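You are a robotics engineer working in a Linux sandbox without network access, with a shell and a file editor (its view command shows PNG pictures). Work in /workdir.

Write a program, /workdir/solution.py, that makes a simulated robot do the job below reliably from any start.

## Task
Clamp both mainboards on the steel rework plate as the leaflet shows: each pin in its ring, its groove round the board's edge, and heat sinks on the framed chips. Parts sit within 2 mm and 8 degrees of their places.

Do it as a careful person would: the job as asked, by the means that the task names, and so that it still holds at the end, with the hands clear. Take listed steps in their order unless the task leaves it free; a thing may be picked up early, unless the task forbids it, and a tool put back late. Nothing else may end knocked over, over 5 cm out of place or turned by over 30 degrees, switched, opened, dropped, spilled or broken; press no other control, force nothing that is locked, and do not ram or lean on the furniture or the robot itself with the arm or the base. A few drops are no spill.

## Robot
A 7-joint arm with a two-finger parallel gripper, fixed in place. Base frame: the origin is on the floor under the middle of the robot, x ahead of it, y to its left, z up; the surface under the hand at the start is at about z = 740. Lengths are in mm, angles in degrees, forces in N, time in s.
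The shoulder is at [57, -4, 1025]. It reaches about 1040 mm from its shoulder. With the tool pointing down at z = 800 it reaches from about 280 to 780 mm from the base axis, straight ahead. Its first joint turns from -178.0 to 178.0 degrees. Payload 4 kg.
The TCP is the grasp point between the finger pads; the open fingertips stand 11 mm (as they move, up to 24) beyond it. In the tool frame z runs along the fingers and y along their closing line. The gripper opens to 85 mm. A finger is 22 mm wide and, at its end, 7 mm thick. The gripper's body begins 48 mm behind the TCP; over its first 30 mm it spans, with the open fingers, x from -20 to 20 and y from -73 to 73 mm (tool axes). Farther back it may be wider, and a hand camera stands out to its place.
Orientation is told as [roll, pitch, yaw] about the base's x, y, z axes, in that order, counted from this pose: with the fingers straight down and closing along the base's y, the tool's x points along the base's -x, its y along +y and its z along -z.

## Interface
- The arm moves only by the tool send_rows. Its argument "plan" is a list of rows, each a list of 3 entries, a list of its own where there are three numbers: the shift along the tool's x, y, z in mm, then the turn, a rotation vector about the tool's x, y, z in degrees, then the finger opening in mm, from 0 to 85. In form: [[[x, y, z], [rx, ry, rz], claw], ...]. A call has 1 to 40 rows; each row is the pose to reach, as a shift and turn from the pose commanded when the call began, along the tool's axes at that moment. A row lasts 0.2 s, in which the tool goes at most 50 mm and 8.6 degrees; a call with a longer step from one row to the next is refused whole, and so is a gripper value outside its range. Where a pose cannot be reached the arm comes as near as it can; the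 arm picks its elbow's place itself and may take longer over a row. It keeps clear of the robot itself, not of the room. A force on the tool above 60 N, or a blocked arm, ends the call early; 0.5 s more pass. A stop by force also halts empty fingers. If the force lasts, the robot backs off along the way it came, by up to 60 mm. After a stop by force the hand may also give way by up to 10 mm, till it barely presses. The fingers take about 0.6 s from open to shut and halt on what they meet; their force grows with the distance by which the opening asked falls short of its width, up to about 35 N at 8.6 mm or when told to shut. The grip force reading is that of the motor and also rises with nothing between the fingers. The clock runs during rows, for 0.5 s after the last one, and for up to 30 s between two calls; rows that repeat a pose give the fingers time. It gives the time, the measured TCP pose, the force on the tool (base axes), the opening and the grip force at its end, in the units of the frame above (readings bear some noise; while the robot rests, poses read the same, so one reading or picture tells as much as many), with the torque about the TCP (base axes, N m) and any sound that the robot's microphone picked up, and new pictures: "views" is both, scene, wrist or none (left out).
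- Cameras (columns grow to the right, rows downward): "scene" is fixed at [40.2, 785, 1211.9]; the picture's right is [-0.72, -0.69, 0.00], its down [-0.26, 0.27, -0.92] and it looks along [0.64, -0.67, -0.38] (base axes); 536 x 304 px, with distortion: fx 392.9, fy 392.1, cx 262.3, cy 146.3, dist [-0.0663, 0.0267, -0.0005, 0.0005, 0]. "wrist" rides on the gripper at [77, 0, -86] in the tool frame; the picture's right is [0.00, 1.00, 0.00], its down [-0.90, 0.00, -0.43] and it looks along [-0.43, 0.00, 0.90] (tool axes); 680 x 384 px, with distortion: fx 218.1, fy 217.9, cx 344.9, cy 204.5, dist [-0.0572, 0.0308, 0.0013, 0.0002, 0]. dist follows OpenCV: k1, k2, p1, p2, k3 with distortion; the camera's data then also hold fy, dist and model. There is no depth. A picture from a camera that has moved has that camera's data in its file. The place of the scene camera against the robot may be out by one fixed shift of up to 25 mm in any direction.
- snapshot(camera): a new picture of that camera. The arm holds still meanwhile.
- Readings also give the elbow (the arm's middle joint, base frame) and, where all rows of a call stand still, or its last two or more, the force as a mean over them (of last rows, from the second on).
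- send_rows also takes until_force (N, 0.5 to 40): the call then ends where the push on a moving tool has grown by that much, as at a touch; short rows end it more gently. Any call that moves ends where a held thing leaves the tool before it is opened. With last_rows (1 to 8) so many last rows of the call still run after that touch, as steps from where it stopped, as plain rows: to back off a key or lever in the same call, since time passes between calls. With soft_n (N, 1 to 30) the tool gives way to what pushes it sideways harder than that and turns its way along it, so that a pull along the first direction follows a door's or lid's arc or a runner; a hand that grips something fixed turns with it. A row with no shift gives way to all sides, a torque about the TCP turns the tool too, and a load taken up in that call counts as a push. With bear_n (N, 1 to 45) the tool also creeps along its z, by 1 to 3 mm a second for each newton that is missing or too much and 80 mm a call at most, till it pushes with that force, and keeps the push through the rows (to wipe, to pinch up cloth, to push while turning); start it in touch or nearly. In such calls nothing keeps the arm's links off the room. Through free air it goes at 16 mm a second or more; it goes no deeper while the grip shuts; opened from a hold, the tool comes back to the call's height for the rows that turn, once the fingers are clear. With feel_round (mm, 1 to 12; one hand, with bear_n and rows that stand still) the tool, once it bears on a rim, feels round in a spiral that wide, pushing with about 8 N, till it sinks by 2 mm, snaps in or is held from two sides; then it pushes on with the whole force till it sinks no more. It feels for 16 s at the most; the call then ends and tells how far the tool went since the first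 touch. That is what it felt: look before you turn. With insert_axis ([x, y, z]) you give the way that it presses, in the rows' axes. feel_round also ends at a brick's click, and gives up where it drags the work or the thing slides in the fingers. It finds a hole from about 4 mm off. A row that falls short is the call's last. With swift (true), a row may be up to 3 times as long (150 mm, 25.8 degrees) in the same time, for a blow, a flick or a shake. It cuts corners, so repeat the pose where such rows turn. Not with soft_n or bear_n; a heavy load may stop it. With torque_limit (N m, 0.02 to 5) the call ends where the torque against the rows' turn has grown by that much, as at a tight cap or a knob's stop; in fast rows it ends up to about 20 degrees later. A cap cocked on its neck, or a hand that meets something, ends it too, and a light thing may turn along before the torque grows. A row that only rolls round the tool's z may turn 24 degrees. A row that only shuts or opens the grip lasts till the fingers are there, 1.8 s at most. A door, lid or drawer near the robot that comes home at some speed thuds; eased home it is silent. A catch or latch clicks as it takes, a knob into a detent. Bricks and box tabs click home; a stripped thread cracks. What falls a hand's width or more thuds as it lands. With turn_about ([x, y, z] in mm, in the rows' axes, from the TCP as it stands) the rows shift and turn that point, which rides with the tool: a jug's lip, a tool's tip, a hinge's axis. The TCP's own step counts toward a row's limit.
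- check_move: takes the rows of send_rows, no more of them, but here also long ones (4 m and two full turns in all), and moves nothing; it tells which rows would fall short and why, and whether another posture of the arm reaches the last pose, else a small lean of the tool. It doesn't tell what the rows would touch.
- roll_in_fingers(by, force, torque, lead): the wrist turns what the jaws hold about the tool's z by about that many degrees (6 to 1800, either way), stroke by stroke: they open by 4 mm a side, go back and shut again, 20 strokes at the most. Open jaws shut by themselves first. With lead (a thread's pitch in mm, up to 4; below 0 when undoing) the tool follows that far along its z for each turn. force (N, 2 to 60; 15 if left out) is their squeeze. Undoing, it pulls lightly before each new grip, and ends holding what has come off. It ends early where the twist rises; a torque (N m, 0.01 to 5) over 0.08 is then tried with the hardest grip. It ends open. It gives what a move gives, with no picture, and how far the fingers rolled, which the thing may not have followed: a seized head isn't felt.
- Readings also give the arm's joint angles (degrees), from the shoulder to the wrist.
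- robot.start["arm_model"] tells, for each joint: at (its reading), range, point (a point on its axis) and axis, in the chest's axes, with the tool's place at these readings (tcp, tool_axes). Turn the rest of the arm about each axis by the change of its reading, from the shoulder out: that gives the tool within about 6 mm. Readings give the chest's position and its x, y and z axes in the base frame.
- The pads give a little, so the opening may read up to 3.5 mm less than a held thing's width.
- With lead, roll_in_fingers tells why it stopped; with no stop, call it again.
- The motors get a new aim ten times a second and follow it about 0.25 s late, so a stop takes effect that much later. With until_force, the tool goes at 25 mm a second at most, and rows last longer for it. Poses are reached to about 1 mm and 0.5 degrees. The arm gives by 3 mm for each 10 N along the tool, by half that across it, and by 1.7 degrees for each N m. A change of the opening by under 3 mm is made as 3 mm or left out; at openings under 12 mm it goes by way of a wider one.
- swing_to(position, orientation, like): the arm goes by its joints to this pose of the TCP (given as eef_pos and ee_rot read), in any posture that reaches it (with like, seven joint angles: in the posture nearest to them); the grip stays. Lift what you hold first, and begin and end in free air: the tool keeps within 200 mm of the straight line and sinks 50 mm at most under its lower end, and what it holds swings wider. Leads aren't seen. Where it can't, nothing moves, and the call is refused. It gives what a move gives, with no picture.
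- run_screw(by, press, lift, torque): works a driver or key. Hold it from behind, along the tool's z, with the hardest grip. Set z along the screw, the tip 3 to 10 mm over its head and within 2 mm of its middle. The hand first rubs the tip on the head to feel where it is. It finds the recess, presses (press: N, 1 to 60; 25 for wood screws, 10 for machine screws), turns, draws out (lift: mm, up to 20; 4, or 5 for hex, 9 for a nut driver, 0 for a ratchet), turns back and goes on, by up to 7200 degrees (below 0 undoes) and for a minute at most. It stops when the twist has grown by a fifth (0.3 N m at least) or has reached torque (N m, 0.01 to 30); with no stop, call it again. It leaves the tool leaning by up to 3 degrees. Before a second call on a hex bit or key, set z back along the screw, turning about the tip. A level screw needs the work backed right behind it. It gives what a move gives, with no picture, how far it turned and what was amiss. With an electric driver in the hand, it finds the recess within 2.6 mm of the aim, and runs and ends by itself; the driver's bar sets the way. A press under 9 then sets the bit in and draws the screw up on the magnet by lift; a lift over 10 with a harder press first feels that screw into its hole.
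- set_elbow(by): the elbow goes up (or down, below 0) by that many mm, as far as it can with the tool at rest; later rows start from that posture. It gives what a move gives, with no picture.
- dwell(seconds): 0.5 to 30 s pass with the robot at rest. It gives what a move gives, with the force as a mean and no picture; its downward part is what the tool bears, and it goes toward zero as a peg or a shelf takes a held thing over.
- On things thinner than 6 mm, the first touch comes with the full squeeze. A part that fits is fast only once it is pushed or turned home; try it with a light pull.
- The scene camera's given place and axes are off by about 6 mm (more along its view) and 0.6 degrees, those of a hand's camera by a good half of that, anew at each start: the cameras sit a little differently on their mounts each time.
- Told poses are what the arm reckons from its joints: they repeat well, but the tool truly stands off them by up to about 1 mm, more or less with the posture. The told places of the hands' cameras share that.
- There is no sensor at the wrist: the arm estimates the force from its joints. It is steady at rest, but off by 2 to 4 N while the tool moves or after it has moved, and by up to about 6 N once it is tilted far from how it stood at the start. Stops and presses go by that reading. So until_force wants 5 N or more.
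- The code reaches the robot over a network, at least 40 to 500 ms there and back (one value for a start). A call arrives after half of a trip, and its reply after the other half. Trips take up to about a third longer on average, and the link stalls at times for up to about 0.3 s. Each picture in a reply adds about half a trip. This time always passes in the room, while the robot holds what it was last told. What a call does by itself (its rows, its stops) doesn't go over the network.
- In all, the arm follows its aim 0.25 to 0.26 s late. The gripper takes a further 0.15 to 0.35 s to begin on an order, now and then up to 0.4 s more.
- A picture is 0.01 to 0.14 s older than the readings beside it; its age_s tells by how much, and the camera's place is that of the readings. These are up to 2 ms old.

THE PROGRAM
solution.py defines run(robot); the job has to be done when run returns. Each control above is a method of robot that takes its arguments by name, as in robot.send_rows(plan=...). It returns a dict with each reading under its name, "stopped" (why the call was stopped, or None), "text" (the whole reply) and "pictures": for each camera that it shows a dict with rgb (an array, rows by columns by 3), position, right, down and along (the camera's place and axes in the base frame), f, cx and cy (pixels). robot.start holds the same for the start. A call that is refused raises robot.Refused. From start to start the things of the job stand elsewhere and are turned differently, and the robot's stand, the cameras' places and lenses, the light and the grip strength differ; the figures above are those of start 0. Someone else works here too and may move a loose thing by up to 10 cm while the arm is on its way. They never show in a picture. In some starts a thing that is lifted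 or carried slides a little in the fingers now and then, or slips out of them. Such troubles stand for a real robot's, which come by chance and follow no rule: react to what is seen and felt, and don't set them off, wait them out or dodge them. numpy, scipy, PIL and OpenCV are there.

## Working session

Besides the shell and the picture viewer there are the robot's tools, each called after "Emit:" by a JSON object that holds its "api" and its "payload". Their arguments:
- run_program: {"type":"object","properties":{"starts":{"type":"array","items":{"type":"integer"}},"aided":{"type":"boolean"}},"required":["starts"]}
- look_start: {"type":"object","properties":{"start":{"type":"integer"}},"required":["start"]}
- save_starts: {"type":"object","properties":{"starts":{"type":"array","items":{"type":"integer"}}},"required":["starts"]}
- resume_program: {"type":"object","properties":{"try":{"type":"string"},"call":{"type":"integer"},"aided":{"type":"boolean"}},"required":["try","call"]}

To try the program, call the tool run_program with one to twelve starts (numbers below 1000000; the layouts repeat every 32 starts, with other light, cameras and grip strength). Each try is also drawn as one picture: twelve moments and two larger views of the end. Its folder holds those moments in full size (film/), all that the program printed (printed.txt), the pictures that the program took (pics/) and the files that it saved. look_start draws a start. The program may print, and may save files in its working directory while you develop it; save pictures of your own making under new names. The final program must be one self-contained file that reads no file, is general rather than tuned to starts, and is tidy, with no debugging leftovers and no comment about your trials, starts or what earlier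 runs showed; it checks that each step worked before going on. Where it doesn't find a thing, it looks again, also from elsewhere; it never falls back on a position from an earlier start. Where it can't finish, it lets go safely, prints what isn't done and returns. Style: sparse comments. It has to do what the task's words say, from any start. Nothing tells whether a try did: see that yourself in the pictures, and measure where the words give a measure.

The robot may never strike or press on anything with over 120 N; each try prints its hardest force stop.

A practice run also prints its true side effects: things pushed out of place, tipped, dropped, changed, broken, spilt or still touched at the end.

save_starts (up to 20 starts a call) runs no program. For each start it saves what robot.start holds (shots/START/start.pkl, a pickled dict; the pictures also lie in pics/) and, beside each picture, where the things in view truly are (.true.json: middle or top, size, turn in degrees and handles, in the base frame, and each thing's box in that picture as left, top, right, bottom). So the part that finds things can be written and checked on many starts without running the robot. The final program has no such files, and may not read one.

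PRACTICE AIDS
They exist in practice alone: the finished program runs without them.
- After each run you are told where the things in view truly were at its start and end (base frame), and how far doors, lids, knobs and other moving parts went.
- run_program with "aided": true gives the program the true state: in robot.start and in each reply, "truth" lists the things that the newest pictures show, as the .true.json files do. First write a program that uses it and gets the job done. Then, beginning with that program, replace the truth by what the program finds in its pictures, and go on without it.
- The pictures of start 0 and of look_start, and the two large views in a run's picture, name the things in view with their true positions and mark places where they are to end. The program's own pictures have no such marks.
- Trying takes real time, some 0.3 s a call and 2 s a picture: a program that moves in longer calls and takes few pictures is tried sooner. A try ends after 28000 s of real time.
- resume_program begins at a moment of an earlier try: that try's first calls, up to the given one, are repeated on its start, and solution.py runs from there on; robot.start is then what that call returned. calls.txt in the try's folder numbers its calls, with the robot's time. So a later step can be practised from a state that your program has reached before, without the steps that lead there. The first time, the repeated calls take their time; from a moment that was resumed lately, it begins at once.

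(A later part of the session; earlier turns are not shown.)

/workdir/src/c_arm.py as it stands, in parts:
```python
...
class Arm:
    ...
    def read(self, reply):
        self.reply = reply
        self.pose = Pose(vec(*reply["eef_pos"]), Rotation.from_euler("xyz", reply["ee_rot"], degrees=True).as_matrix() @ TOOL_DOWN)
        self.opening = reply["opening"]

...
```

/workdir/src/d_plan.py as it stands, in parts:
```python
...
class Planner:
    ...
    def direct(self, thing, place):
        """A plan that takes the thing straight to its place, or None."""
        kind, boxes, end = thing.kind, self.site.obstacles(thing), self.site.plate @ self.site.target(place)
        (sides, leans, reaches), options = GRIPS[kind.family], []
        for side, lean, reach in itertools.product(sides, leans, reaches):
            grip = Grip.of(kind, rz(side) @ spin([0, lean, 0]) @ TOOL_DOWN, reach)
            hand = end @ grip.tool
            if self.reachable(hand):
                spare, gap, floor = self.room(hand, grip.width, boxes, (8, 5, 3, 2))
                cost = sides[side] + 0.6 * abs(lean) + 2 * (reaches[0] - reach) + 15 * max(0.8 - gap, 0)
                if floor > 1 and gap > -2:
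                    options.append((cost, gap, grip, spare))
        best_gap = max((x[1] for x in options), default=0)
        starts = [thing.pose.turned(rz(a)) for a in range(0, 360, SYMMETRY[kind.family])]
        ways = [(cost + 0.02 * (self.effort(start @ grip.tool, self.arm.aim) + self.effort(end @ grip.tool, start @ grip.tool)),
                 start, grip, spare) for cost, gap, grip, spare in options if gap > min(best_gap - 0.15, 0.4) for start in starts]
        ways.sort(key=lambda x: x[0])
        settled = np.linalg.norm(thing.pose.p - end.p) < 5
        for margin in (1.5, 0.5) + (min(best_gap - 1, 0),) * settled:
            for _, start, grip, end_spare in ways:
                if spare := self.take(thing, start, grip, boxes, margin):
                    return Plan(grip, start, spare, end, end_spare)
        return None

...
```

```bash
        hand.go([self.planner.hover(self.holding_at(outside), hand.solid())])
        (self.clamp if place.kind.round else self.seat)(place)
        site.placed[place] = site.plate.inverse() @ hand.release(plan.end_spare)
        self.placings[place] += 1
        hand.rise()
        self.audit(place.board or place)

    def set_aside(self, thing):
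        """Moves a thing to a clear spot; where the fingers have no room for that, turns to its neighbours."""
        near = [x for x in self.site.loose if x is not thing and np.linalg.norm(x.pose.p - thing.pose.p) < thing.kind.size[1] / 2 + 45]
        if unsure := [x for x in near if not x.sure]:
            self.inspect(unsure[0])
            return
        for other in [thing] + near:
            if plan := other.kind.family != "board" and self.planner.restage(other):
                note("   restage", plan.grip.tool.p, "slants %.0f %.0f" % (180 - (plan.start @ plan.grip.tool).tilt, 180 - (plan.end @ plan.grip.tool).tilt), "end tilt %.0f" % plan.end.tilt, plan.end.p)  # dev
                if self.pick(other, plan):
                    self.hand.set_down(plan.end @ plan.grip.tool, plan.end_spare)
                return
        thing.failures += 1
        if thing.failures > 1:
            raise Failed(f"the fingers can't get at a {thing.kind.colour} {thing.kind.family}")

    def open_places(self):
        return [place for place in PLACES if place not in self.site.placed]

    def work(self):
        self.find_mat()
        for tries_left in (2, 1, 0):
            try:
                self.prepare()
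                break
            except Failed as trouble:
                note("TROUBLE", trouble)  # dev
                if not tries_left:
                    raise
                self.hand.rise()
        steps, stale, checked = Counter(), False, False
        while not checked:
            place = next(iter(self.open_places()), None)
            steps[place] += 1
            if steps[place] > 30:
                raise Failed("too many tries")
            try:
                if stale:
                    self.hand.come_clear()
                    self.look_again()
                    stale = False
                if place:
                    self.advance(place)
                else:
                    for board in BOARDS:
                        self.audit(board)
                    checked = not self.open_places()
            except Failed as trouble:
                print(f"Looking again: {trouble}.")
                steps[place] += 2
                stale = True

    def withdraw(self):
        self.hand.come_clear()
        point = vec(440, self.arm.aim.p[1], 960)
        self.hand.go([Pose(point, tool(180)), self.arm.aim.at_height(960)], 85)


def run(robot):
    robot = Logged(robot)  # dev
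    job = Job(robot)
    robot.job = job  # dev
    try:
        job.work()
        print("Both boards are clamped and all heat sinks are in place.")
    except (Failed, robot.Refused) as trouble:
        print(f"Stopped: {trouble}. Not done: {', '.join(place.name for place in job.open_places()) or 'the last check'}.")
    finally:  # dev
        robot.save()  # dev
    try:
        if job.site.leaflet:
            job.withdraw()
    except (Failed, robot.Refused) as trouble:
        print(f"The hand could not withdraw: {trouble}.")
    robot.save(True)  # dev
E
cat > dev/devhead.py <<'E'


import pickle, time
np.set_printoptions(precision=2, suppress=True, linewidth=200)
STATE = {"call": 0, "clock": 0.0}


def note(*a):
    print("[%d %.0f]" % (STATE["call"], STATE["clock"]), *a)


class Logged:
    def __init__(self, robot):
        self.r, self.start, self.Refused, self.log, self.job = robot, robot.start, robot.Refused, [], None

    def __getattr__(self, name):
        def call(**k):
            STATE["call"] += 1
            d = getattr(self.r, name)(**k)
            STATE["clock"] = d.get("clock", 0)
            e = {a: b for a, b in d.items() if a != "pictures"}
            e.update(call=STATE["call"], name=name, opts={a: b for a, b in k.items() if a != "plan"}, pic=bool(d.get("pictures")))
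            if self.job:
                h, s = self.job.hand, self.job.site
                aim = self.job.arm.aim
                if "plan" in k:
                    aim = aim.nudged(np.r_[k["plan"][-1][0], k["plan"][-1][1]])
                    e["claw"], e["rows"] = k["plan"][-1][2], len(k["plan"])
                e.update(aim=(aim.p, aim.R), mount=h.mount.copy(), level=s.level, plate=s.plate and (s.plate.p, s.plate.R),
                         held=h.held and (h.held.kind.colour, h.held.kind.size[0], h.held.offset.p, h.held.offset.R),
                         placed={PLACES.index(x): (p.p, p.R) for x, p in s.placed.items()})
            self.log.append(e)
            if d.get("stopped") and ("until_force" not in k or "force on the tool" not in d["stopped"]):
                note("STOP", d["stopped"])
            if d.get("sound"):
                note("SOUND", d["sound"])
            return d
        return call

    def save(self, last=False):
        pickle.dump(self.log, open("log.pkl", "wb"))
        if last:
            note("END")
            print(" " * 3000)
E
cat > dev/build.py <<'E'
import glob,sys
src=''.join(open(f).read() for f in sorted(glob.glob('/workdir/src/*.py')))
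if sys.argv[1:]==['final']:
    src=''.join(l for l in src.splitlines(True) if not l.rstrip().endswith('# dev'))
else:
    src+=open('/workdir/dev/devhead.py').read()
    for f in sys.argv[1:]: src+='\n\n'+open(f).read()
compile(src,'solution.py','exec')
open('/workdir/solution.py','w').write(src); print(len(src.splitlines()),'lines')
E
python3 dev/build.py; python3 -m pyflakes solution.py 2>&1 | head; python3 dev/t_rec.py | cut -c1-150; cat runs/006_start16/calls.txt | head -20; cat shots/20/pics/000_wrist.true.json | head -c 1500
```

```text
1557 lines
python3.13: No module named pyflakes
4 small heat | 11.0 [0.5 1.  1.4] tilt 90 90 dyaw -65 margin 0.01 3 [0.65 0.42 0.5 ] 0.3
4 large heat | 16.0 [0.5 0.1 0.6] tilt 0 0 dyaw 1 margin 1.56 2 [0.2  0.51 0.29] 0.2
4 large heat | 16.0 [0.3 0.3 0.6] tilt 0 0 dyaw -1 margin 1.42 2 [0.16 0.44 0.37] 0.2
4 yellow cla | 15.0 [ 0.3 -0.4 -0. ] tilt 0 0 dyaw 83 margin 0.99 2 [0.61 0.72 0.32] 0.2
10 large heat | 16.0 [0.3 0.8 0.5] tilt 90 90 dyaw 69 margin 0.10 3 [0.22 0.69 0.73] 0.2
10 large heat | 16.0 [0.4 1.1 0.5] tilt 0 0 dyaw -2 margin 1.51 2 [0.28 0.59 0.44] 0.2
10 small heat | 11.0 [0.5 1.1 0.5] tilt 0 0 dyaw 0 margin 0.24 2 [0.38 0.2  0.44] 0.2
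10 yellow cla | 15.0 [0.1 0.3 0. ] tilt 0 0 dyaw 23 margin 0.74 2 [0.55 0.69 0.32] 0.2
20 small heat | 11.0 [1.5 0.6 0.7] tilt 90 90 dyaw 65 margin 0.02 3 [0.53 0.21 0.6 ] 0.3
20 large heat | 16.0 [1.1 0.7 0.6] tilt 0 0 dyaw 1 margin 1.56 2 [0.28 0.52 0.4 ] 0.3
20 large heat | 16.0 [1.2 0.3 0.5] tilt 0 0 dyaw 0 margin 1.70 2 [0.17 0.46 0.37] 0.3
20 yellow cla | 15.0 [ 0.3 -0.3 -0. ] tilt 0 0 dyaw 66 margin 0.87 2 [0.67 0.61 0.32] 0.2
27 large heat | 16.0 [1.7 0.2 0.1] tilt 39 40 dyaw -4 margin 2.68 3 [0.25 0.58 0.61] 0.2
27 large heat | 16.0 [1.1 0.9 0.6] tilt 0 0 dyaw -1 margin 1.87 2 [0.2  0.52 0.36] 0.2
27 small heat | 11.0 [1.1 0.2 0.6] tilt 0 0 dyaw -1 margin 0.33 2 [0.42 0.18 0.35] 0.2
27 yellow cla | 15.0 [ 1.  -0.3 -0. ] tilt 0 0 dyaw -67 margin 0.95 2 [0.65 0.6  0.26] 0.2
28 large heat | 16.0 [-0.5  1.   0. ] tilt 30 30 dyaw 0 margin 2.08 3 [0.29 0.51 0.56] 0.2
28 large heat | 16.0 [-0.4  0.4  0.6] tilt 0 0 dyaw 1 margin 1.51 2 [0.15 0.4  0.3 ] 0.2
28 small heat | 11.0 [-0.8  0.8  0.5] tilt 0 0 dyaw 1 margin 0.59 2 [0.5  0.17 0.35] 0.2
28 yellow cla | 15.0 [-0.8 -0.6 -0. ] tilt 0 0 dyaw -5 margin 0.95 2 [0.61 0.54 0.22] 0.3
29 large heat | 16.0 [ 0.6 -0.3 -0.5] tilt 19 20 dyaw 1 margin 2.04 3 [0.25 0.49 0.5 ] 0.2
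29 large heat | 16.0 [-0.  -0.5  0.5] tilt 0 0 dyaw 1 margin 1.55 2 [0.24 0.53 0.46] 0.2
29 small heat | 11.0 [-0.5 -0.7  1.1] tilt 0 0 dyaw 1 margin 0.47 2 [0.45 0.17 0.44] 0.2
29 yellow cla | 15.0 [ 0.7 -0.4  0. ] tilt 0 0 dyaw 4 margin 0.74 2 [0.61 0.63 0.3 ] 0.2
1 8.2 s swing_to
2 10.3 s send_rows
3 11.3 s send_rows
4 13.7 s send_rows
5 14.8 s send_rows
6 16.2 s send_rows
7 17.2 s send_rows
8 19.7 s send_rows
9 20.9 s send_rows
10 23.1 s send_rows
11 24.6 s send_rows
12 26.4 s send_rows
13 28.6 s send_rows
14 30.7 s send_rows
15 32.7 s send_rows
16 34.1 s send_rows
17 35.9 s send_rows
18 39.3 s send_rows
19 41.6 s send_rows
20 43.3 s send_rows
{"time_s": 0.0, "things": [{"name": "customer mainboard", "centre": [665.0, 235.0, 756.0], "size": [46.0, 70.0, 3.0], "yaw": -90.0, "tilt": 0, "foot_top_z": [754.0, 757.0], "box": [562, 279, 600, 304]}, {"name": "donor mainboard", "centre": [665.0, 330.0, 756.0], "size": [46.0, 70.0, 3.0], "yaw": -90.0, "tilt": 0, "foot_top_z": [754.0, 757.0], "box": [606, 280, 654, 307]}, {"name": "steel rework plate", "centre": [575.0, 65.0, 753.0], "size": [224.0, 136.0, 13.0], "yaw": -90.0, "tilt": 0, "foot_top_z": [746.0, 759.0], "box": [465, 231, 588, 284]}, {"name": "red clamp pin", "centre": [670.0, -9.0, 754.0], "size": [15.0, 15.0, 16.0], "yaw": 179.0, "tilt": 0, "foot_top_z": [746.0, 762.0]}, {"name": "red clamp pin", "centre": [732.0, 39.0, 754.0], "size": [15.0, 15.0, 16.0], "yaw": -57.0, "tilt": 0, "foot_top_z": [746.0, 762.0]}, {"name": "blue clamp pin", "centre": [463.0, 105.0, 754.0], "size": [15.0, 15.0, 16.0], "yaw": -82.0, "tilt": 0, "foot_top_z": [746.0, 762.0], "box": [552, 207, 568, 217]}, {"name": "blue clamp pin", "centre": [578.0, -287.0, 748.0], "size": [15.0, 15.0, 16.0], "yaw": -163.0, "tilt": 0, "foot_top_z": [740.0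, 756.0], "box": [348, 254, 355, 264]}, {"name": "yellow clamp pin", "centre": [620.0, -179.0, 754.0], "size": [15.0, 15.0, 16.0], "yaw": -156.0, "tilt": 0, "foot_top_z": [746.0, 762.0], "box": [396, 271, 406, 282]}, {"name": "red clamp pin", "centre": [388.0, 92.0, 748.0], "size": [15.0, 15.0, 16.0], "yaw": -164.0, "tilt": 0, "foot_top_z": [740.0, 756
```

Emit:
{"api": "run_program", "payload": {"starts": [16], "aided": true}}

```text
start 16: the program crashed; ended at 8 s after 1 calls; force stops 0; side effects: none; picture: runs/009_start16/film.png
truly, at the start (base frame, mm): customer mainboard middle [665.0, 235.0, 756.0], turned -90.0 degrees; donor mainboard middle [665.0, 330.0, 756.0], turned -90.0 degrees; steel rework plate middle [575.0, 65.0, 753.0], turned -90.0 degrees; red clamp pin middle [675.0, -37.0, 754.0], turned -17.0 degrees; red clamp pin middle [673.0, -82.0, 754.0], turned 108.0 degrees; blue clamp pin middle [471.0, 168.0, 754.0], turned -102.0 degrees; blue clamp pin middle [673.0, -259.0, 754.0], turned 50.0 degrees; yellow clamp pin middle [638.0, -164.0, 754.0], turned 29.0 degrees; red clamp pin middle [516.0, -252.0, 754.0], turned 113.0 degrees; red clamp pin middle [709.0, -14.0, 754.0], turned 14.0 degrees; blue clamp pin middle [739.0, 35.0, 754.0], turned 60.0 degrees; blue clamp pin middle [429.0, -195.0, 748.0], turned 171.0 degrees; large heat sink middle [560.0, 267.0, 751.0], turned 68.0 degrees; small heat sink middle [457.0, 372.0, 751.0], turned -42.0 degrees; large heat sink middle [545.0, 324.0, 751.0], turned 4.0 degrees; small heat sink middle [350.0, 131.0, 745.0], turned -168.0 degrees
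truly, at the end (base frame, mm): customer mainboard middle [665.0, 235.0, 756.0], turned -90.0 degrees; donor mainboard middle [665.0, 330.0, 756.0], turned -90.0 degrees; steel rework plate middle [575.0, 65.0, 753.0], turned -90.0 degrees; red clamp pin middle [675.0, -37.0, 754.0], turned -17.0 degrees; red clamp pin middle [673.0, -82.0, 754.0], turned 108.0 degrees; blue clamp pin middle [471.0, 168.0, 754.0], turned -102.0 degrees; blue clamp pin middle [673.0, -259.0, 754.0], turned 50.0 degrees; yellow clamp pin middle [638.0, -164.0, 754.0], turned 29.0 degrees; red clamp pin middle [516.0, -252.0, 754.0], turned 113.0 degrees; red clamp pin middle [709.0, -14.0, 754.0], turned 14.0 degrees; blue clamp pin middle [739.0, 35.0, 754.0], turned 60.0 degrees; blue clamp pin middle [429.0, -195.0, 748.0], turned 171.0 degrees; large heat sink middle [560.0, 267.0, 751.0], turned 68.0 degrees; small heat sink middle [457.0, 372.0, 751.0], turned -42.0 degrees; large heat sink middle [545.0, 324.0, 751.0], turned 4.0 degrees; small heat sink middle [350.0, 131.0, 745.0], turned -168.0 degrees
[0 0] leaflet [153.5   0.   -3. ] 0.0 450 mat [586.    65.25 743.  ] 0.0 [145.5  333.75   3.  ]
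Traceback (most recent call last):
  File "solution.py", line 1502, in run
    job.work()
    ~~~~~~~~^^
  File "solution.py", line 1462, in work
    self.prepare()
    ~~~~~~~~~~~~^^
  File "solution.py", line 1219, in prepare
    overview = self.survey()
  File "solution.py", line 1213, in survey
    views.append(self.hand.go([Pose(point - [back, 0, 0], tool(180, tilt)) for back in (0, 50) for tilt in range(0, 26, 5)], 85))
                 ~~~~~~~~~~~~^^^^^^^^^^^^^^^^^^^^^^^^^^^^^^^^^^^^^^^^^^^^^^^^^^^^^^^^^^^^^^^^^^^^^^^^^^^^^^^^^^^^^^^^^^^^^^^^^^^
  File "solution.py", line 1118, in go
    path = [start] * (start.p[2] > arm.aim.p[2] + 2) + path
           ~~~~~~~~^~~~~~~~~~~~~~~~~~~~~~~~~~~~~~~~~
TypeError: can't multiply sequence by non-int of type 'numpy.bool'
```

```bash
cd /workdir && wc -l src/* && cat > dev/ed.py <<'E'
def sub(f,a,b,n=1):
    f='/workdir/src/'+f if '/' not in f else f
    s=open(f).read(); assert s.count(a)>=1,(f,a); open(f,'w').write(s.replace(a,b) if n==0 else s.replace(a,b,n))
E
python3 - <<'E'
exec(open('dev/ed.py').read())
sub('e_job.py','path = [start] * (start.p[2] > arm.aim.p[2] + 2) + path','path = [start] + path if start.p[2] > arm.aim.p[2] + 2 else path')
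sub('d_plan.py','''        for margin in (1.5, 0.5) + (min(best_gap - 1, 0),) * settled:''','''        for margin in (1.5, 0.5, min(best_gap - 1, 0)) if settled else (1.5, 0.5):''')
E
python3 dev/build.py
```

```text
  133 src/a_geom.py
  171 src/b_view.py
  245 src/b_w_things.py
  224 src/b_x_site.py
  115 src/c_arm.py
  173 src/d_plan.py
  452 src/e_job.py
 1513 total
1557 lines
```

Emit:
{"api": "run_program", "payload": {"starts": [16], "aided": true}}

```text
start 16: the program ran to its end; ended at 1596 s after 688 calls; force stops 0; side effects: none; picture: runs/010_start16/film.png
truly, at the start (base frame, mm): customer mainboard middle [665.0, 235.0, 756.0], turned -90.0 degrees; donor mainboard middle [665.0, 330.0, 756.0], turned -90.0 degrees; steel rework plate middle [575.0, 65.0, 753.0], turned -90.0 degrees; red clamp pin middle [675.0, -37.0, 754.0], turned -17.0 degrees; red clamp pin middle [673.0, -82.0, 754.0], turned 108.0 degrees; blue clamp pin middle [471.0, 168.0, 754.0], turned -102.0 degrees; blue clamp pin middle [673.0, -259.0, 754.0], turned 50.0 degrees; yellow clamp pin middle [638.0, -164.0, 754.0], turned 29.0 degrees; red clamp pin middle [516.0, -252.0, 754.0], turned 113.0 degrees; red clamp pin middle [709.0, -14.0, 754.0], turned 14.0 degrees; blue clamp pin middle [739.0, 35.0, 754.0], turned 60.0 degrees; blue clamp pin middle [429.0, -195.0, 748.0], turned 171.0 degrees; large heat sink middle [560.0, 267.0, 751.0], turned 68.0 degrees; small heat sink middle [457.0, 372.0, 751.0], turned -42.0 degrees; large heat sink middle [545.0, 324.0, 751.0], turned 4.0 degrees; small heat sink middle [350.0, 131.0, 745.0], turned -168.0 degrees
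truly, at the end (base frame, mm): customer mainboard middle [571.0, 108.0, 758.0], turned -93.0 degrees; donor mainboard middle [564.0, -3.0, 758.0], turned -93.0 degrees; steel rework plate middle [568.0, 52.0, 753.0], turned -93.0 degrees; red clamp pin middle [530.0, 107.0, 760.0], turned -4.0 degrees; red clamp pin middle [604.0, -12.0, 760.0], turned 134.0 degrees; blue clamp pin middle [553.0, 82.0, 760.0], turned -121.0 degrees; blue clamp pin middle [566.0, 25.0, 760.0], turned 95.0 degrees; yellow clamp pin middle [585.0, 79.0, 760.0], turned 60.0 degrees; red clamp pin middle [526.0, 4.0, 760.0], turned -125.0 degrees; red clamp pin middle [611.0, 112.0, 760.0], turned 53.0 degrees; blue clamp pin middle [574.0, 136.0, 760.0], turned 64.0 degrees; blue clamp pin middle [569.0, -31.0, 760.0], turned -27.0 degrees; large heat sink middle [558.0, 268.0, 751.0], turned 68.0 degrees; small heat sink middle [457.0, 372.0, 751.0], turned -42.0 degrees; large heat sink middle [545.0, 324.0, 751.0], turned 4.0 degrees; small heat sink middle [350.0, 131.0, 745.0], turned -168.0 degrees
```

```bash
cd /workdir; grep -v blob runs/010_start16/printed.txt | cut -c1-170 | head -230
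```

```text
[0 0] leaflet [153.5   0.   -3. ] 0.0 450 mat [586.    65.25 743.  ] 0.0 [145.5  333.75   3.  ]
[5 18] leaflet [177.16  21.1   -3.  ] 1.0 217 mat [590.5  66.  743. ] 0.0 [148.5 336.    3. ]
[5 18] plate [(array([582.25,  70.75, 752.  ]), np.float64(93.0), np.float64(0.14)), (array([578.25,  68.75, 752.  ]), np.float64(-90.0), np.float64(0.3))]
[10 37] calibrate 40 [ 0.6   0.59 -5.96 -0.29 -0.05  0.34] [575.23  65.7  752.  ] -90.06558321360885 0.17461172589121696 0.827683615819209
[10 37]    boards grey [(array([565.73, 118.47, 755.  ]), np.float32(1.9)), (array([563.71,   8.6 , 755.  ]), np.float32(1.63)), (array([664.87, 235.58, 755.  ]), np.floa
[10 37]    boards green [(array([665.89, 330.45, 755.  ]), np.float32(2.42))]
[13 49] level 751.7671898220098
[14 51] calibrate 43 [ 0.6   0.49 -5.74 -0.29 -0.05  0.34] [575.23  65.7  751.77] -90.06380612934079 0.17751114253896952 0.8258003766478342
[14 51] leaflet [179.02  18.84  -3.  ] 0.7500000000000001 219.5 mat [589.75  65.25 742.77] 0.0 [149.25 338.25   3.  ]
[14 51]    boards grey [(array([565.71, 118.45, 754.77]), np.float32(1.9)), (array([563.67,   8.64, 754.77]), np.float32(1.63)), (array([664.87, 235.58, 754.77]), np.floa
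[14 51]    boards green [(array([665.93, 330.46, 754.77]), np.float32(2.42))]
[14 51] == customer board grey 46.0 [664.91 235.55 754.77] False
[17 59]    board grey [np.float64(0.61), np.float64(0.34), np.float64(0.25)] [665.31 236.36 755.93] yaw -90.1 tilt 0.3 share 0.68
[17 59] == customer board grey 46.0 [665.31 236.36 755.93] True
[17 59]    plan [ 0.    0.   17.89] yaw -0 12 8
[20 70]    gripped 46.0 17.7 [ 0.39  0.18 -0.38]
[22 74]    plate moved [-0.1   0.03  0.63] -0.10 share 0.86
[22 74]    gauge in hand [ 0.48 -1.73 -1.58] error [-0.96  0.31 26.42] [-0.05  0.63  0.05] share 0.66
[23 76]    plate moved [-0.16 -0.01  0.83] -0.02 share 0.87
[23 76]    gauge in hand [ 0.29  0.61 -0.37] error [0.21 0.19 6.98] [ 0.13 -0.06  0.01] share 0.67
[24 79]    plate moved [ 0.07 -0.05  0.55] -0.02 share 0.83
[24 79]    gauge in hand [-0.03 -0.09  0.32] error [-0.25  0.29  1.24] [ 0.15 -0.08  0.04] share 0.68
[26 82]    plate moved [0.06 0.02 0.77] 0.03 share 0.86
[26 82]    gauge in hand [-0.04 -0.09 -0.15] error [-0.21 -0.04  7.26] [ 0.19 -0.14  0.03] share 0.67
[27 86]    plate moved [-0.01 -0.12  0.96] -0.02 share 0.84
[27 86]    gauge in hand [-0.07  0.18 -0.24] error [-0.13  0.18  1.02] [0.1  0.38 0.05] share 0.66
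[29 89]    plate moved [-0.09 -0.16  0.83] 0.00 share 0.87
[29 89]    gauge in hand [ 0.01 -0.22 -0.06] error [ 0.05 -0.05  7.1 ] [-0.15 -0.07  0.  ] share 0.67
[31 94]    plate moved [-0.05  0.1   0.81] 0.01 share 0.83
[31 94]    gauge in hand [-0.21 -0.34  0.58] error [-0.24  0.13  0.84] [-0.04 -0.02  0.09] share 0.66
[33 97]    plate moved [ 0.24 -0.17  0.56] 0.04 share 0.86
[33 97]    gauge in hand [-0.01  0.42 -0.4 ] error [ 0.01 -0.67  7.19] [ 0.05 -0.02  0.07] share 0.67
[35 102]    plate moved [-0.03 -0.07  0.85] -0.01 share 0.84
[35 102]    gauge in hand [-0.5  0.1  0.2] error [-0.12 -0.12  0.52] [-0.55  1.48  0.14] share 0.67
[39 110]    plate moved [-0.34  0.5  -0.31] 0.20 share 0.41
[39 110]    audit customer board [ 0.61 -0.27  0.95] [ 0.07 -0.77 -0.2 ] share 0.62
[41 115]    plate moved [ 0.66 -0.27  0.51] -0.21 share 0.59
[41 115]    audit customer board [-0.13 -0.36  0.25] [-0.05  0.16  0.02] share 0.51
[41 115] == donor board green 46.0 [666.09 330.46 754.77] False
[44 125]    board green [np.float64(0.57), np.float64(0.29), np.float64(0.31)] [664.78 330.65 755.76] yaw -90.1 tilt 0.7 share 0.50
[44 125] == donor board green 46.0 [664.78 330.65 755.76] True
[44 125]    plan [ 0.    0.   17.89] yaw -0 12 8
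[47 136]    gripped 46.0 17.9 [ 0.14  0.05 -0.26]
[49 141]    plate moved [-1.41 -0.06 -0.47] -0.07 share 0.77
[49 141]    gauge in hand [ 0.9  -1.45 -1.17] error [ 0.39  1.69 26.73] [-0.46  0.98  0.07] share 0.75
[50 144]    plate moved [ 0.24  0.04 -0.42] 0.04 share 0.70
[50 144]    gauge in hand [0.37 0.23 0.25] error [0.02 0.63 5.72] [0.03 0.15 0.11] share 0.66
[51 147]    plate moved [-0.06 -0.   -0.54] -0.03 share 0.68
[51 147]    gauge in hand [-0.32 -0.12  0.01] error [-0.14  0.44  1.72] [-0.49 -0.08  0.02] share 0.75
[53 150]    plate moved [-0.03 -0.13 -0.38] 0.02 share 0.71
[53 150]    gauge in hand [ 0.1  -0.01 -0.17] error [-0.12  0.07  7.55] [-0.02  0.47  0.04] share 0.79
[54 153]    plate moved [-0.14  0.18 -0.47] 0.02 share 0.66
[54 153]    gauge in hand [ 0.13 -0.16  0.02] error [-0.16  0.51  1.81] [-0.22 -0.19 -0.01] share 0.75
[56 156]    plate moved [ 0.02  0.   -0.46] -0.06 share 0.74
[56 156]    gauge in hand [ 0.01  0.12 -0.1 ] error [ 0.41 -0.6   6.8 ] [-0.28 -0.3   0.04] share 0.75
[59 162]    plate moved [ 0.2  -0.02 -0.29] 0.01 share 0.68
[59 162]    gauge in hand [ 0.38  0.11 -0.29] error [-0.17  0.7   1.95] [ 0.35  0.15 -0.13] share 0.75
[61 166]    plate moved [-0.06 -0.02 -0.11] 0.07 share 0.70
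[61 166]    gauge in hand [ 0.06 -0.07 -0.25] error [ 0.51 -0.21  6.69] [-0.01 -0.13 -0.21] share 0.76
[62 168]    plate moved [ 0.   -0.21 -0.25] -0.04 share 0.69
[62 168]    gauge in hand [-0.23  0.01  0.1 ] error [0.21 0.71 1.94] [ 0.08 -0.28 -0.12] share 0.75
[64 172]    plate moved [-0.01 -0.04 -0.41] -0.01 share 0.73
[64 172]    gauge in hand [-0.09  0.19  0.22] error [ 0.21 -0.61  6.57] [-0.32  0.28 -0.09] share 0.76
[66 177]    plate moved [-0.12  0.03 -0.46] -0.02 share 0.66
[66 177]    gauge in hand [ 0.22 -0.33  0.3 ] error [-0.18  0.62  1.63] [ 0.13 -0.3  -0.05] share 0.76
[72 189]    plate moved [0.88 0.74 0.09] 0.17 share 0.41
[72 189]    audit donor board [-0.45 -0.44  0.86] [ 0.    0.22 -0.18] share 0.79
[74 195]    plate moved [-0.1 -0.3  0.5] -0.23 share 0.53
[74 195]    audit donor board [-0.13  0.09  0.18] [-0.08 -1.2   0.14] share 0.64
[74 195] == yellow pin of the customer board yellow 15.0 [ 636.77 -163.95  753.77] False
[77 203]    recognise yellow 15.0 [ 638.44 -163.73  753.78] up [0. 0. 1.] miss 0.25/0.26 margin 1.80 views 3
[77 203] == yellow pin of the customer board yellow 15.0 [ 638.44 -163.73  753.78] True
[77 203]    plan [ 0.    0.   24.85] yaw -123 12 2
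[78 205]    in sight 0.43
[80 209]    gripped 14.8 18.5 [ 0.08 -0.01 -0.07]
[82 214]    plate moved [ 0.5  -0.02  0.24] 0.05 share 0.77
[82 214]    gauge in hand [-0.58 -1.07  0.  ] error [ 6.39  1.32 28.58] [ 0.    0.   -0.16] share 0.96
[84 218]    plate moved [-0.35  0.82  0.65] -0.06 share 0.68
[84 218]    gauge in hand [-0.78 -0.31  1.07] error [ 7.86 -0.61 -0.  ] [ 0.   0.  -0.2] share 0.92
[86 222]    plate moved [-0.26 -0.35  0.58] 0.05 share 0.68
[86 222]    gauge in hand [ 0.85  0.13 -1.24] error [ 1.97  0.59 -0.  ] [ 0.    0.   -0.25] share 0.92
[88 226]    plate moved [0.01 0.23 0.82] -0.03 share 0.71
[88 226]    gauge in hand [ 0.06 -0.19  0.07] error [ 0.52 -0.37 -0.  ] [ 0.    0.   -0.22] share 0.88
[92 233]    plate moved [0.28 0.03 0.69] 0.46 share 0.39
[92 233]    audit customer board [-0.33 -0.22  0.  ] [-0.62  0.26 -0.18] share 0.55
[92 233]    audit yellow pin of the customer board [ 0.89 -0.39  0.05] [ 0.    0.   -0.22] share 1.00
[92 233] == blue pin of the customer board blue 15.0 [470.93 168.29 753.77] False
[94 238]    recognise blue 15.0 [471.65 168.47 754.39] up [0. 0. 1.] miss 0.14/0.28 margin 1.20 views 2
[94 238] == blue pin of the customer board blue 15.0 [471.65 168.47 754.39] True
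[94 238]    plan [ 0.    0.   24.85] yaw -91 12 2
[95 240]    in sight 0.36
[97 245]    gripped 14.8 18.1 [ 0.16 -0.45 -0.66]
[99 249]    plate moved [-0.46 -0.3   0.58] -0.48 share 0.72
[99 249]    gauge in hand [-0.57 -0.7   0.  ] error [ 8.34  0.83 27.25] [ 0.1 -0.1  0.5] share 1.00
[101 253]    plate moved [0.38 0.01 0.79] 0.00 share 0.72
[101 253]    gauge in hand [-0.18 -0.19  1.54] error [ 7.19  0.38 -0.  ] [ 0.  -0.1 -0. ] share 1.00
[103 257]    plate moved [-0.03 -0.14  0.87] 0.01 share 0.75
[103 257]    gauge in hand [ 0.1  -0.14 -0.68] error [0.51 0.32 0.  ] [ 0.   -0.1  -0.01] share 1.00
[107 265]    plate moved [ 0.22 -0.17  0.87] 0.26 share 0.52
[107 265]    audit customer board [-0.42 -0.15 -0.05] [-0.35 -0.38 -0.09] share 0.65
[107 265]    audit yellow pin of the customer board [ 0.73 -0.15  0.02] [ 0.    0.   -0.22] share 1.00
[107 265]    audit blue pin of the customer board [0.94 0.11 0.34] [ 0.   -0.1  -0.01] share 1.00
[107 265] == blue pin of the customer board blue 15.0 [740.2   36.18 753.77] False
[109 272]    recognise blue 15.0 [739.35  35.58 753.8 ] up [0. 0. 1.] miss 0.19/0.25 margin 1.20 views 2
[109 272] == blue pin of the customer board blue 15.0 [739.35  35.58 753.8 ] True
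[109 272]    plan [ 0.    0.   24.85] yaw -100 12 2
[110 276]    in sight 0.32
[112 280]    gripped 14.8 17.4 [-0.31  0.11  0.25]
[114 285]    plate moved [ 0.06 -0.05  0.12] -0.08 share 0.71
[114 285]    gauge in hand [-0.91 -1.23 -0.  ] error [ 8.99 -1.05 27.62] [-0.    0.1   0.11] share 1.00
[116 289]    plate moved [-0.08  0.37  0.56] 0.06 share 0.67
[116 289]    gauge in hand [0.34 0.12 0.08] error [ 7.96 -0.05  0.  ] [-0.    0.1   0.06] share 1.00
[118 293]    plate moved [ 0.07 -0.11  0.2 ] -0.06 share 0.53
[118 293]    gauge in hand [-0.17  0.05 -0.04] error [ 0.41 -0.04 -0.  ] [-0.    0.1   0.11] share 1.00
[122 301]    plate moved [ 0.66 -0.13  0.96] 0.12 share 0.54
[122 301]    audit customer board [-0.32 -0.1  -0.09] [-0.5   0.13 -0.01] share 0.68
[122 301]    audit yellow pin of the customer board [ 0.19 -0.27 -0.02] [ 0.    0.   -0.22] share 1.00
[122 301]    audit blue pin of the customer board [ 0.34 -0.01  0.31] [ 0.   -0.1  -0.01] share 0.98
[122 301]    audit blue pin of the customer board [ 0.08 -0.17  0.33] [-0.    0.1   0.11] share 0.85
[122 301] == red pin of the customer board red 15.0 [709.71 -11.71 753.77] False
[124 307]    recognise red 15.0 [709.58 -13.39 754.59] up [-0.  0.  1.] miss 0.35/0.49 margin 1.20 views 2
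[124 307] == red pin of the customer board red 15.0 [709.58 -13.39 754.59] True
[124 307]    plan [ 0.    0.   24.85] yaw -41 12 8
[125 309]    in sight 0.26
[127 314]    gripped 14.8 16.7 [-0.18 -0.09  0.43]
[129 318]    plate moved [-1.15 -0.66  0.81] -0.25 share 0.60
[129 318]    gauge in hand [ 0.22 -1.36 -0.  ] error [ 9.15  0.65 26.72] [-0.1   0.2  -0.06] share 1.00
[131 323]    plate moved [-0.2   0.26  0.97] -0.24 share 0.62
[131 323]    gauge in hand [-0.    0.11  0.06] error [ 8.23 -0.16  0.  ] [-0.1   0.2   0.19] share 1.00
[133 327]    plate moved [-0.07  0.17  1.14] 0.39 share 0.63
[133 327]    gauge in hand [0.08 0.06 0.23] error [ 0.1  -0.62 -0.  ] [-0.1  0.1 -0.2] share 1.00
[137 334]    plate moved [ 0.03  0.17 -0.39] 0.07 share 0.41
[137 334]    audit customer board [ 0.55 -0.34  0.91] [ 0.06 -0.89 -0.06] share 0.64
[137 334]    audit yellow pin of the customer board [ 1.01 -0.03  1.55] [ 0.    0.   -0.22] share 0.98
[137 334]    audit blue pin of the customer board [1.17 0.16 1.61] [ 0.   -0.1  -0.01] share 0.79
[137 334]    audit blue pin of the customer board [-0.49 -0.36  0.81] [-0.    0.1   0.11] share 1.00
[137 334]    audit red pin of the customer board [ 0.39 -1.04  1.18] [-0.1  0.1 -0.2] share 0.98
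[139 340]    plate moved [ 0.56 -0.98  0.55] -0.02 share 0.41
[139 340]    audit customer board [-0.15  0.49  0.02] [-0.48  0.32  0.02] share 0.42
[139 340]    audit yellow pin of the customer board [0.46 0.88 0.59] [ 0.    0.   -0.22] share 0.58
[139 340]    audit blue pin of the customer board [0.56 0.97 0.75] [ 0.   -0.1  -0.01] share 0.49
[139 340]    audit blue pin of the customer board [ 0.17 -0.67  0.42] [-0.    0.1   0.11] share 0.61
[139 340]    audit red pin of the customer board [ 1.31 -0.39  0.26] [-0.1  0.1 -0.2] share 0.69
[139 340] AMISS yellow pin of the customer board
[139 340] AMISS blue pin of the customer board
[139 340] AMISS red pin of the customer board
[139 340] == yellow pin of the customer board blue 15.0 [559.43  93.95 760.52] True
[139 340]    restage [ 0.    0.   24.85] slants 0 0 end tilt 0 [490.5  242.   753.77]
[140 344]    in sight 1.06
[142 348]    gripped 14.8 17.5 [ 0.41 -0.53 -0.24]
[149 363] == yellow pin of the customer board yellow 15.0 [591.23  94.02 760.36] True
[149 363]    plan [ 0.    0.   24.85] yaw 90 12 2
[150 365]    in sight 1.99
[153 373]    recognise yellow 15.0 [591.21  93.35 759.52] up [-0.  0.  1.] miss 0.56/0.67 margin 1.80 views 3
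[156 382]    gripped 14.8 18.8 [-0.22 -0.03  0.01]
[159 387]    plate moved [-1.77 -1.66  0.56] 0.84 share 0.61
[159 387]    gauge in hand [-1.7  -0.06  0.  ] error [12.09  1.99 27.33] [ 0.   -0.1  -1.09] share 0.96
[161 392]    plate moved [ 0.51 -0.66 -0.76] 0.41 share 0.47
[161 392]    gauge in hand [-1.02 -0.26  1.45] error [8.43 0.17 0.  ] [ 0.1  0.  -0.5] share 1.00
[163 395]    plate moved [ 0.03 -0.27 -0.65] -0.09 share 0.48
[163 395]    gauge in hand [-0.03  0.31 -0.  ] error [ 0.44  0.49 -0.  ] [ 0.1  -0.1   0.09] share 1.00
[167 404]    plate moved [-0.88  0.93  0.54] 0.20 share 0.47
[167 404]    audit customer board [-0.12  0.39 -0.05] [ 0.59 -0.27  0.12] share 0.68
[167 404]    audit blue pin of the customer board [-0.1  -1.13  0.2 ] [-0.    0.1   0.11] share 0.94
[167 404]    audit yellow pin of the customer board [-0.05  0.57  0.54] [ 0.1  -0.1   0.09] share 0.98
[167 404] == blue pin of the customer board blue 15.0 [490.41 241.91 754.52] False
[169 408]    recognise blue 15.0 [491.2  240.52 754.33] up [-0.  0.  1.] miss 0.08/0.24 margin 1.20 views 2
[169 408] == blue pin of the customer board blue 15.0 [491.2  240.52 754.33] True
[169 408]    plan [ 0.    0.   24.85] yaw 111 12 2
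[170 411]    in sight 0.43
[172 415]    gripped 14.8 17.7 [-0.24  0.01 -0.13]
[174 420]    plate moved [ 0.3  -0.33  0.99] -0.46 share 0.59
[174 420]    gauge in hand [-0.92 -0.72 -0.  ] error [ 9.18 -0.31 26.27] [ 0.1  -0.1   0.45] share 1.00
[176 424]    plate moved [ 0.11 -0.37  0.65] 0.48 share 0.52
[176 424]    gauge in hand [0.04 0.24 1.01] error [ 7.67  0.99 -0.  ] [ 0.1   0.   -0.43] share 1.00
[178 428]    plate moved [0.38 0.2  0.12] -0.19 share 0.46
[178 428]    gauge in hand [-0.74  0.09  0.53] error [ 0.76 -0.44  0.  ] [0.1  0.   0.15] share 1.00
[182 436]    plate moved [-0.49  0.22  0.2 ] -0.43 share 0.41
[182 436]    audit customer board [-0.2  -0.19  0.73] [ 0.74 -0.33 -0.21] share 0.68
[182 436]    audit blue pin of the customer board [-0.16 -0.17  1.  ] [-0.    0.1   0.11] share 1.00
[182 436]    audit yellow pin of the customer board [-0.47  0.25  1.33] [ 0.1  -0.1   0.09] share 0.98
[182 436]    audit blue pin of the customer board [-0.21 -1.17  0.92] [0.1  0.   0.15] share 0.98
[184 442]    plate moved [-0.63  0.7   0.26] 0.57 share 0.43
[184 442]    audit customer board [0.47 0.13 0.66] [-0.04 -0.64 -0.83] share 0.50
[184 442]    audit blue pin of the customer board [-0.76 -0.53  0.79] [-0.    0.1   0.11] share 0.70
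[184 442]    audit yellow pin of the customer board [0.5  0.37 1.37] [ 0.1  -0.1   0.09] share 0.67
[184 442]    audit blue pin of the customer board [ 0.19 -1.1   1.4 ] [0.1  0.   0.15] share 0.64
[184 442] AMISS customer board
[184 442] AMISS blue pin of the customer board
[184 442] AMISS yellow pin of the customer board
[184 442] AMISS blue pin of the customer board
[184 442] == yellow pin of the customer board yellow 15.0 [588.82  96.8  761.13] True
[184 442]    plan [ 0.    0.   24.85] yaw -89 8 2
[185 447]    in sight 1.90
[188 455]    recognise yellow 16.0 [588.69  95.62 759.28] up [-0.1  -0.94  0.33] miss 0.60/0.89 margin 0.31 views 3
[189 457]    recognise yellow 15.0 [588.51  95.81 759.3 ] up [ 0. -0.  1.] miss 0.60/0.74 margin 2.40 views 4
[189 457] == yellow pin of the customer board yellow 15.0 [588.51  95.81 759.3 ] True
[189 457]    plan [ 0.    0.   26.35] yaw -85 8 8
[190 461]    in sight 2.44
[193 469]    recognise yellow 16.0 [588.62  95.76 759.31] up [-0.09 -0.93  0.35] miss 0.61/0.97 margin 0.32 views 3
[194 472]    recognise yellow 15.0 [588.56  95.87 759.26] up [ 0. -0.  1.] miss 0.59/0.74 margin 2.32 views 4
[197 480]    gripped 14.8 18.1 [-0.3   0.18 -0.55]
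[200 485]    plate moved [1.2  0.43 0.63] -0.33 share 0.74
[200 485]    gauge in hand [-2.93 -0.99  0.01] error [ 3.51  0.35 26.7 ] [0.1  0.1  0.45] share 0.92
[202 490]    plate moved [-0.12  0.22  0.98] 0.01 share 0.76
[202 490]    gauge in hand [ 0.38 -0.15 -0.25] error [ 8.71 -0.13 -0.  ] [ 0.2   0.1  -0.06] share 0.92
[204 494]    plate moved [ 0.1  -0.02  1.05] -0.06 share 0.65
[204 494]    gauge in hand [ 0.42  0.04 -0.37] error [ 0.62  0.17 -0.  ] [0.2 0.1 0. ] share 0.92
[208 502]    plate moved [-0.02 -0.12  1.04] 0.21 share 0.44
[208 502]    audit customer board [-0.21  0.41 -0.08] [-0.41  0.04 -0.24] share 0.57
[208 502]    audit yellow pin of the customer board [ 1.13  0.06 -0.01] [0.2 0.1 0. ] share 0.90
[208 502] == blue pin of the customer board blue 15.0 [555.46  96.35 761.17] True
[208 502]    plan [ 0.    0.   24.85] yaw -89 12 2
[209 504]    in sight 0.74
[211 508]    gripped 14.8 19.0 [-0.05  0.11 -0.29]
[214 514]    plate moved [ 2.52 -0.07  0.77] 0.04 share 0.62
[214 514]    gauge in hand [ 1.93 -1.06  0.01] error [ 7.62  0.77 27.03] [ 0.1  -0.1   0.26] share 1.00
[217 520]    plate moved [ 0.33 -0.51  0.86] 0.21 share 0.61
[217 520]    gauge in hand [-0.04  0.2   1.14] error [ 7.58  0.66 -0.  ] [ 0.1  -0.1   0.04] share 1.00
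[219 524]    plate moved [-0.25  0.01  0.96] 0.02 share 0.67
[219 524]    gauge in hand [-0.28 -0.15 -0.19] error [ 0.12 -0.41  0.  ] [ 0.1  -0.1   0.02] share 1.00
[223 531]    plate moved [-0.13  0.1   0.64] 0.40 share 0.59
[223 531]    audit customer board [-0.25  0.4  -0.03] [-0.54  0.15 -0.35] share 0.67
[223 531]    audit yellow pin of the customer board [1.35 0.22 0.06] [0.2 0.1 0. ] share 1.00
[223 531]    audit blue pin of the customer board [ 0.25 -0.69  0.3 ] [ 0.1  -0.1   0.02] share 1.00
[223 531] == blue pin of the customer board blue 15.0 [573.82 150.93 760.56] True
[223 531]    plan [ 0.    0.   24.85] yaw -89 12 2
[224 534]    in sight 3.39
[226 538]    recognise blue 15.0 [572.18 155.79 759.92] up [ 0. -0.  1.] miss 0.41/0.50 margin 1.20 views 2
[226 538] == blue pin of the customer board blue 15.0 [572.18 155.79 759.92] True
```

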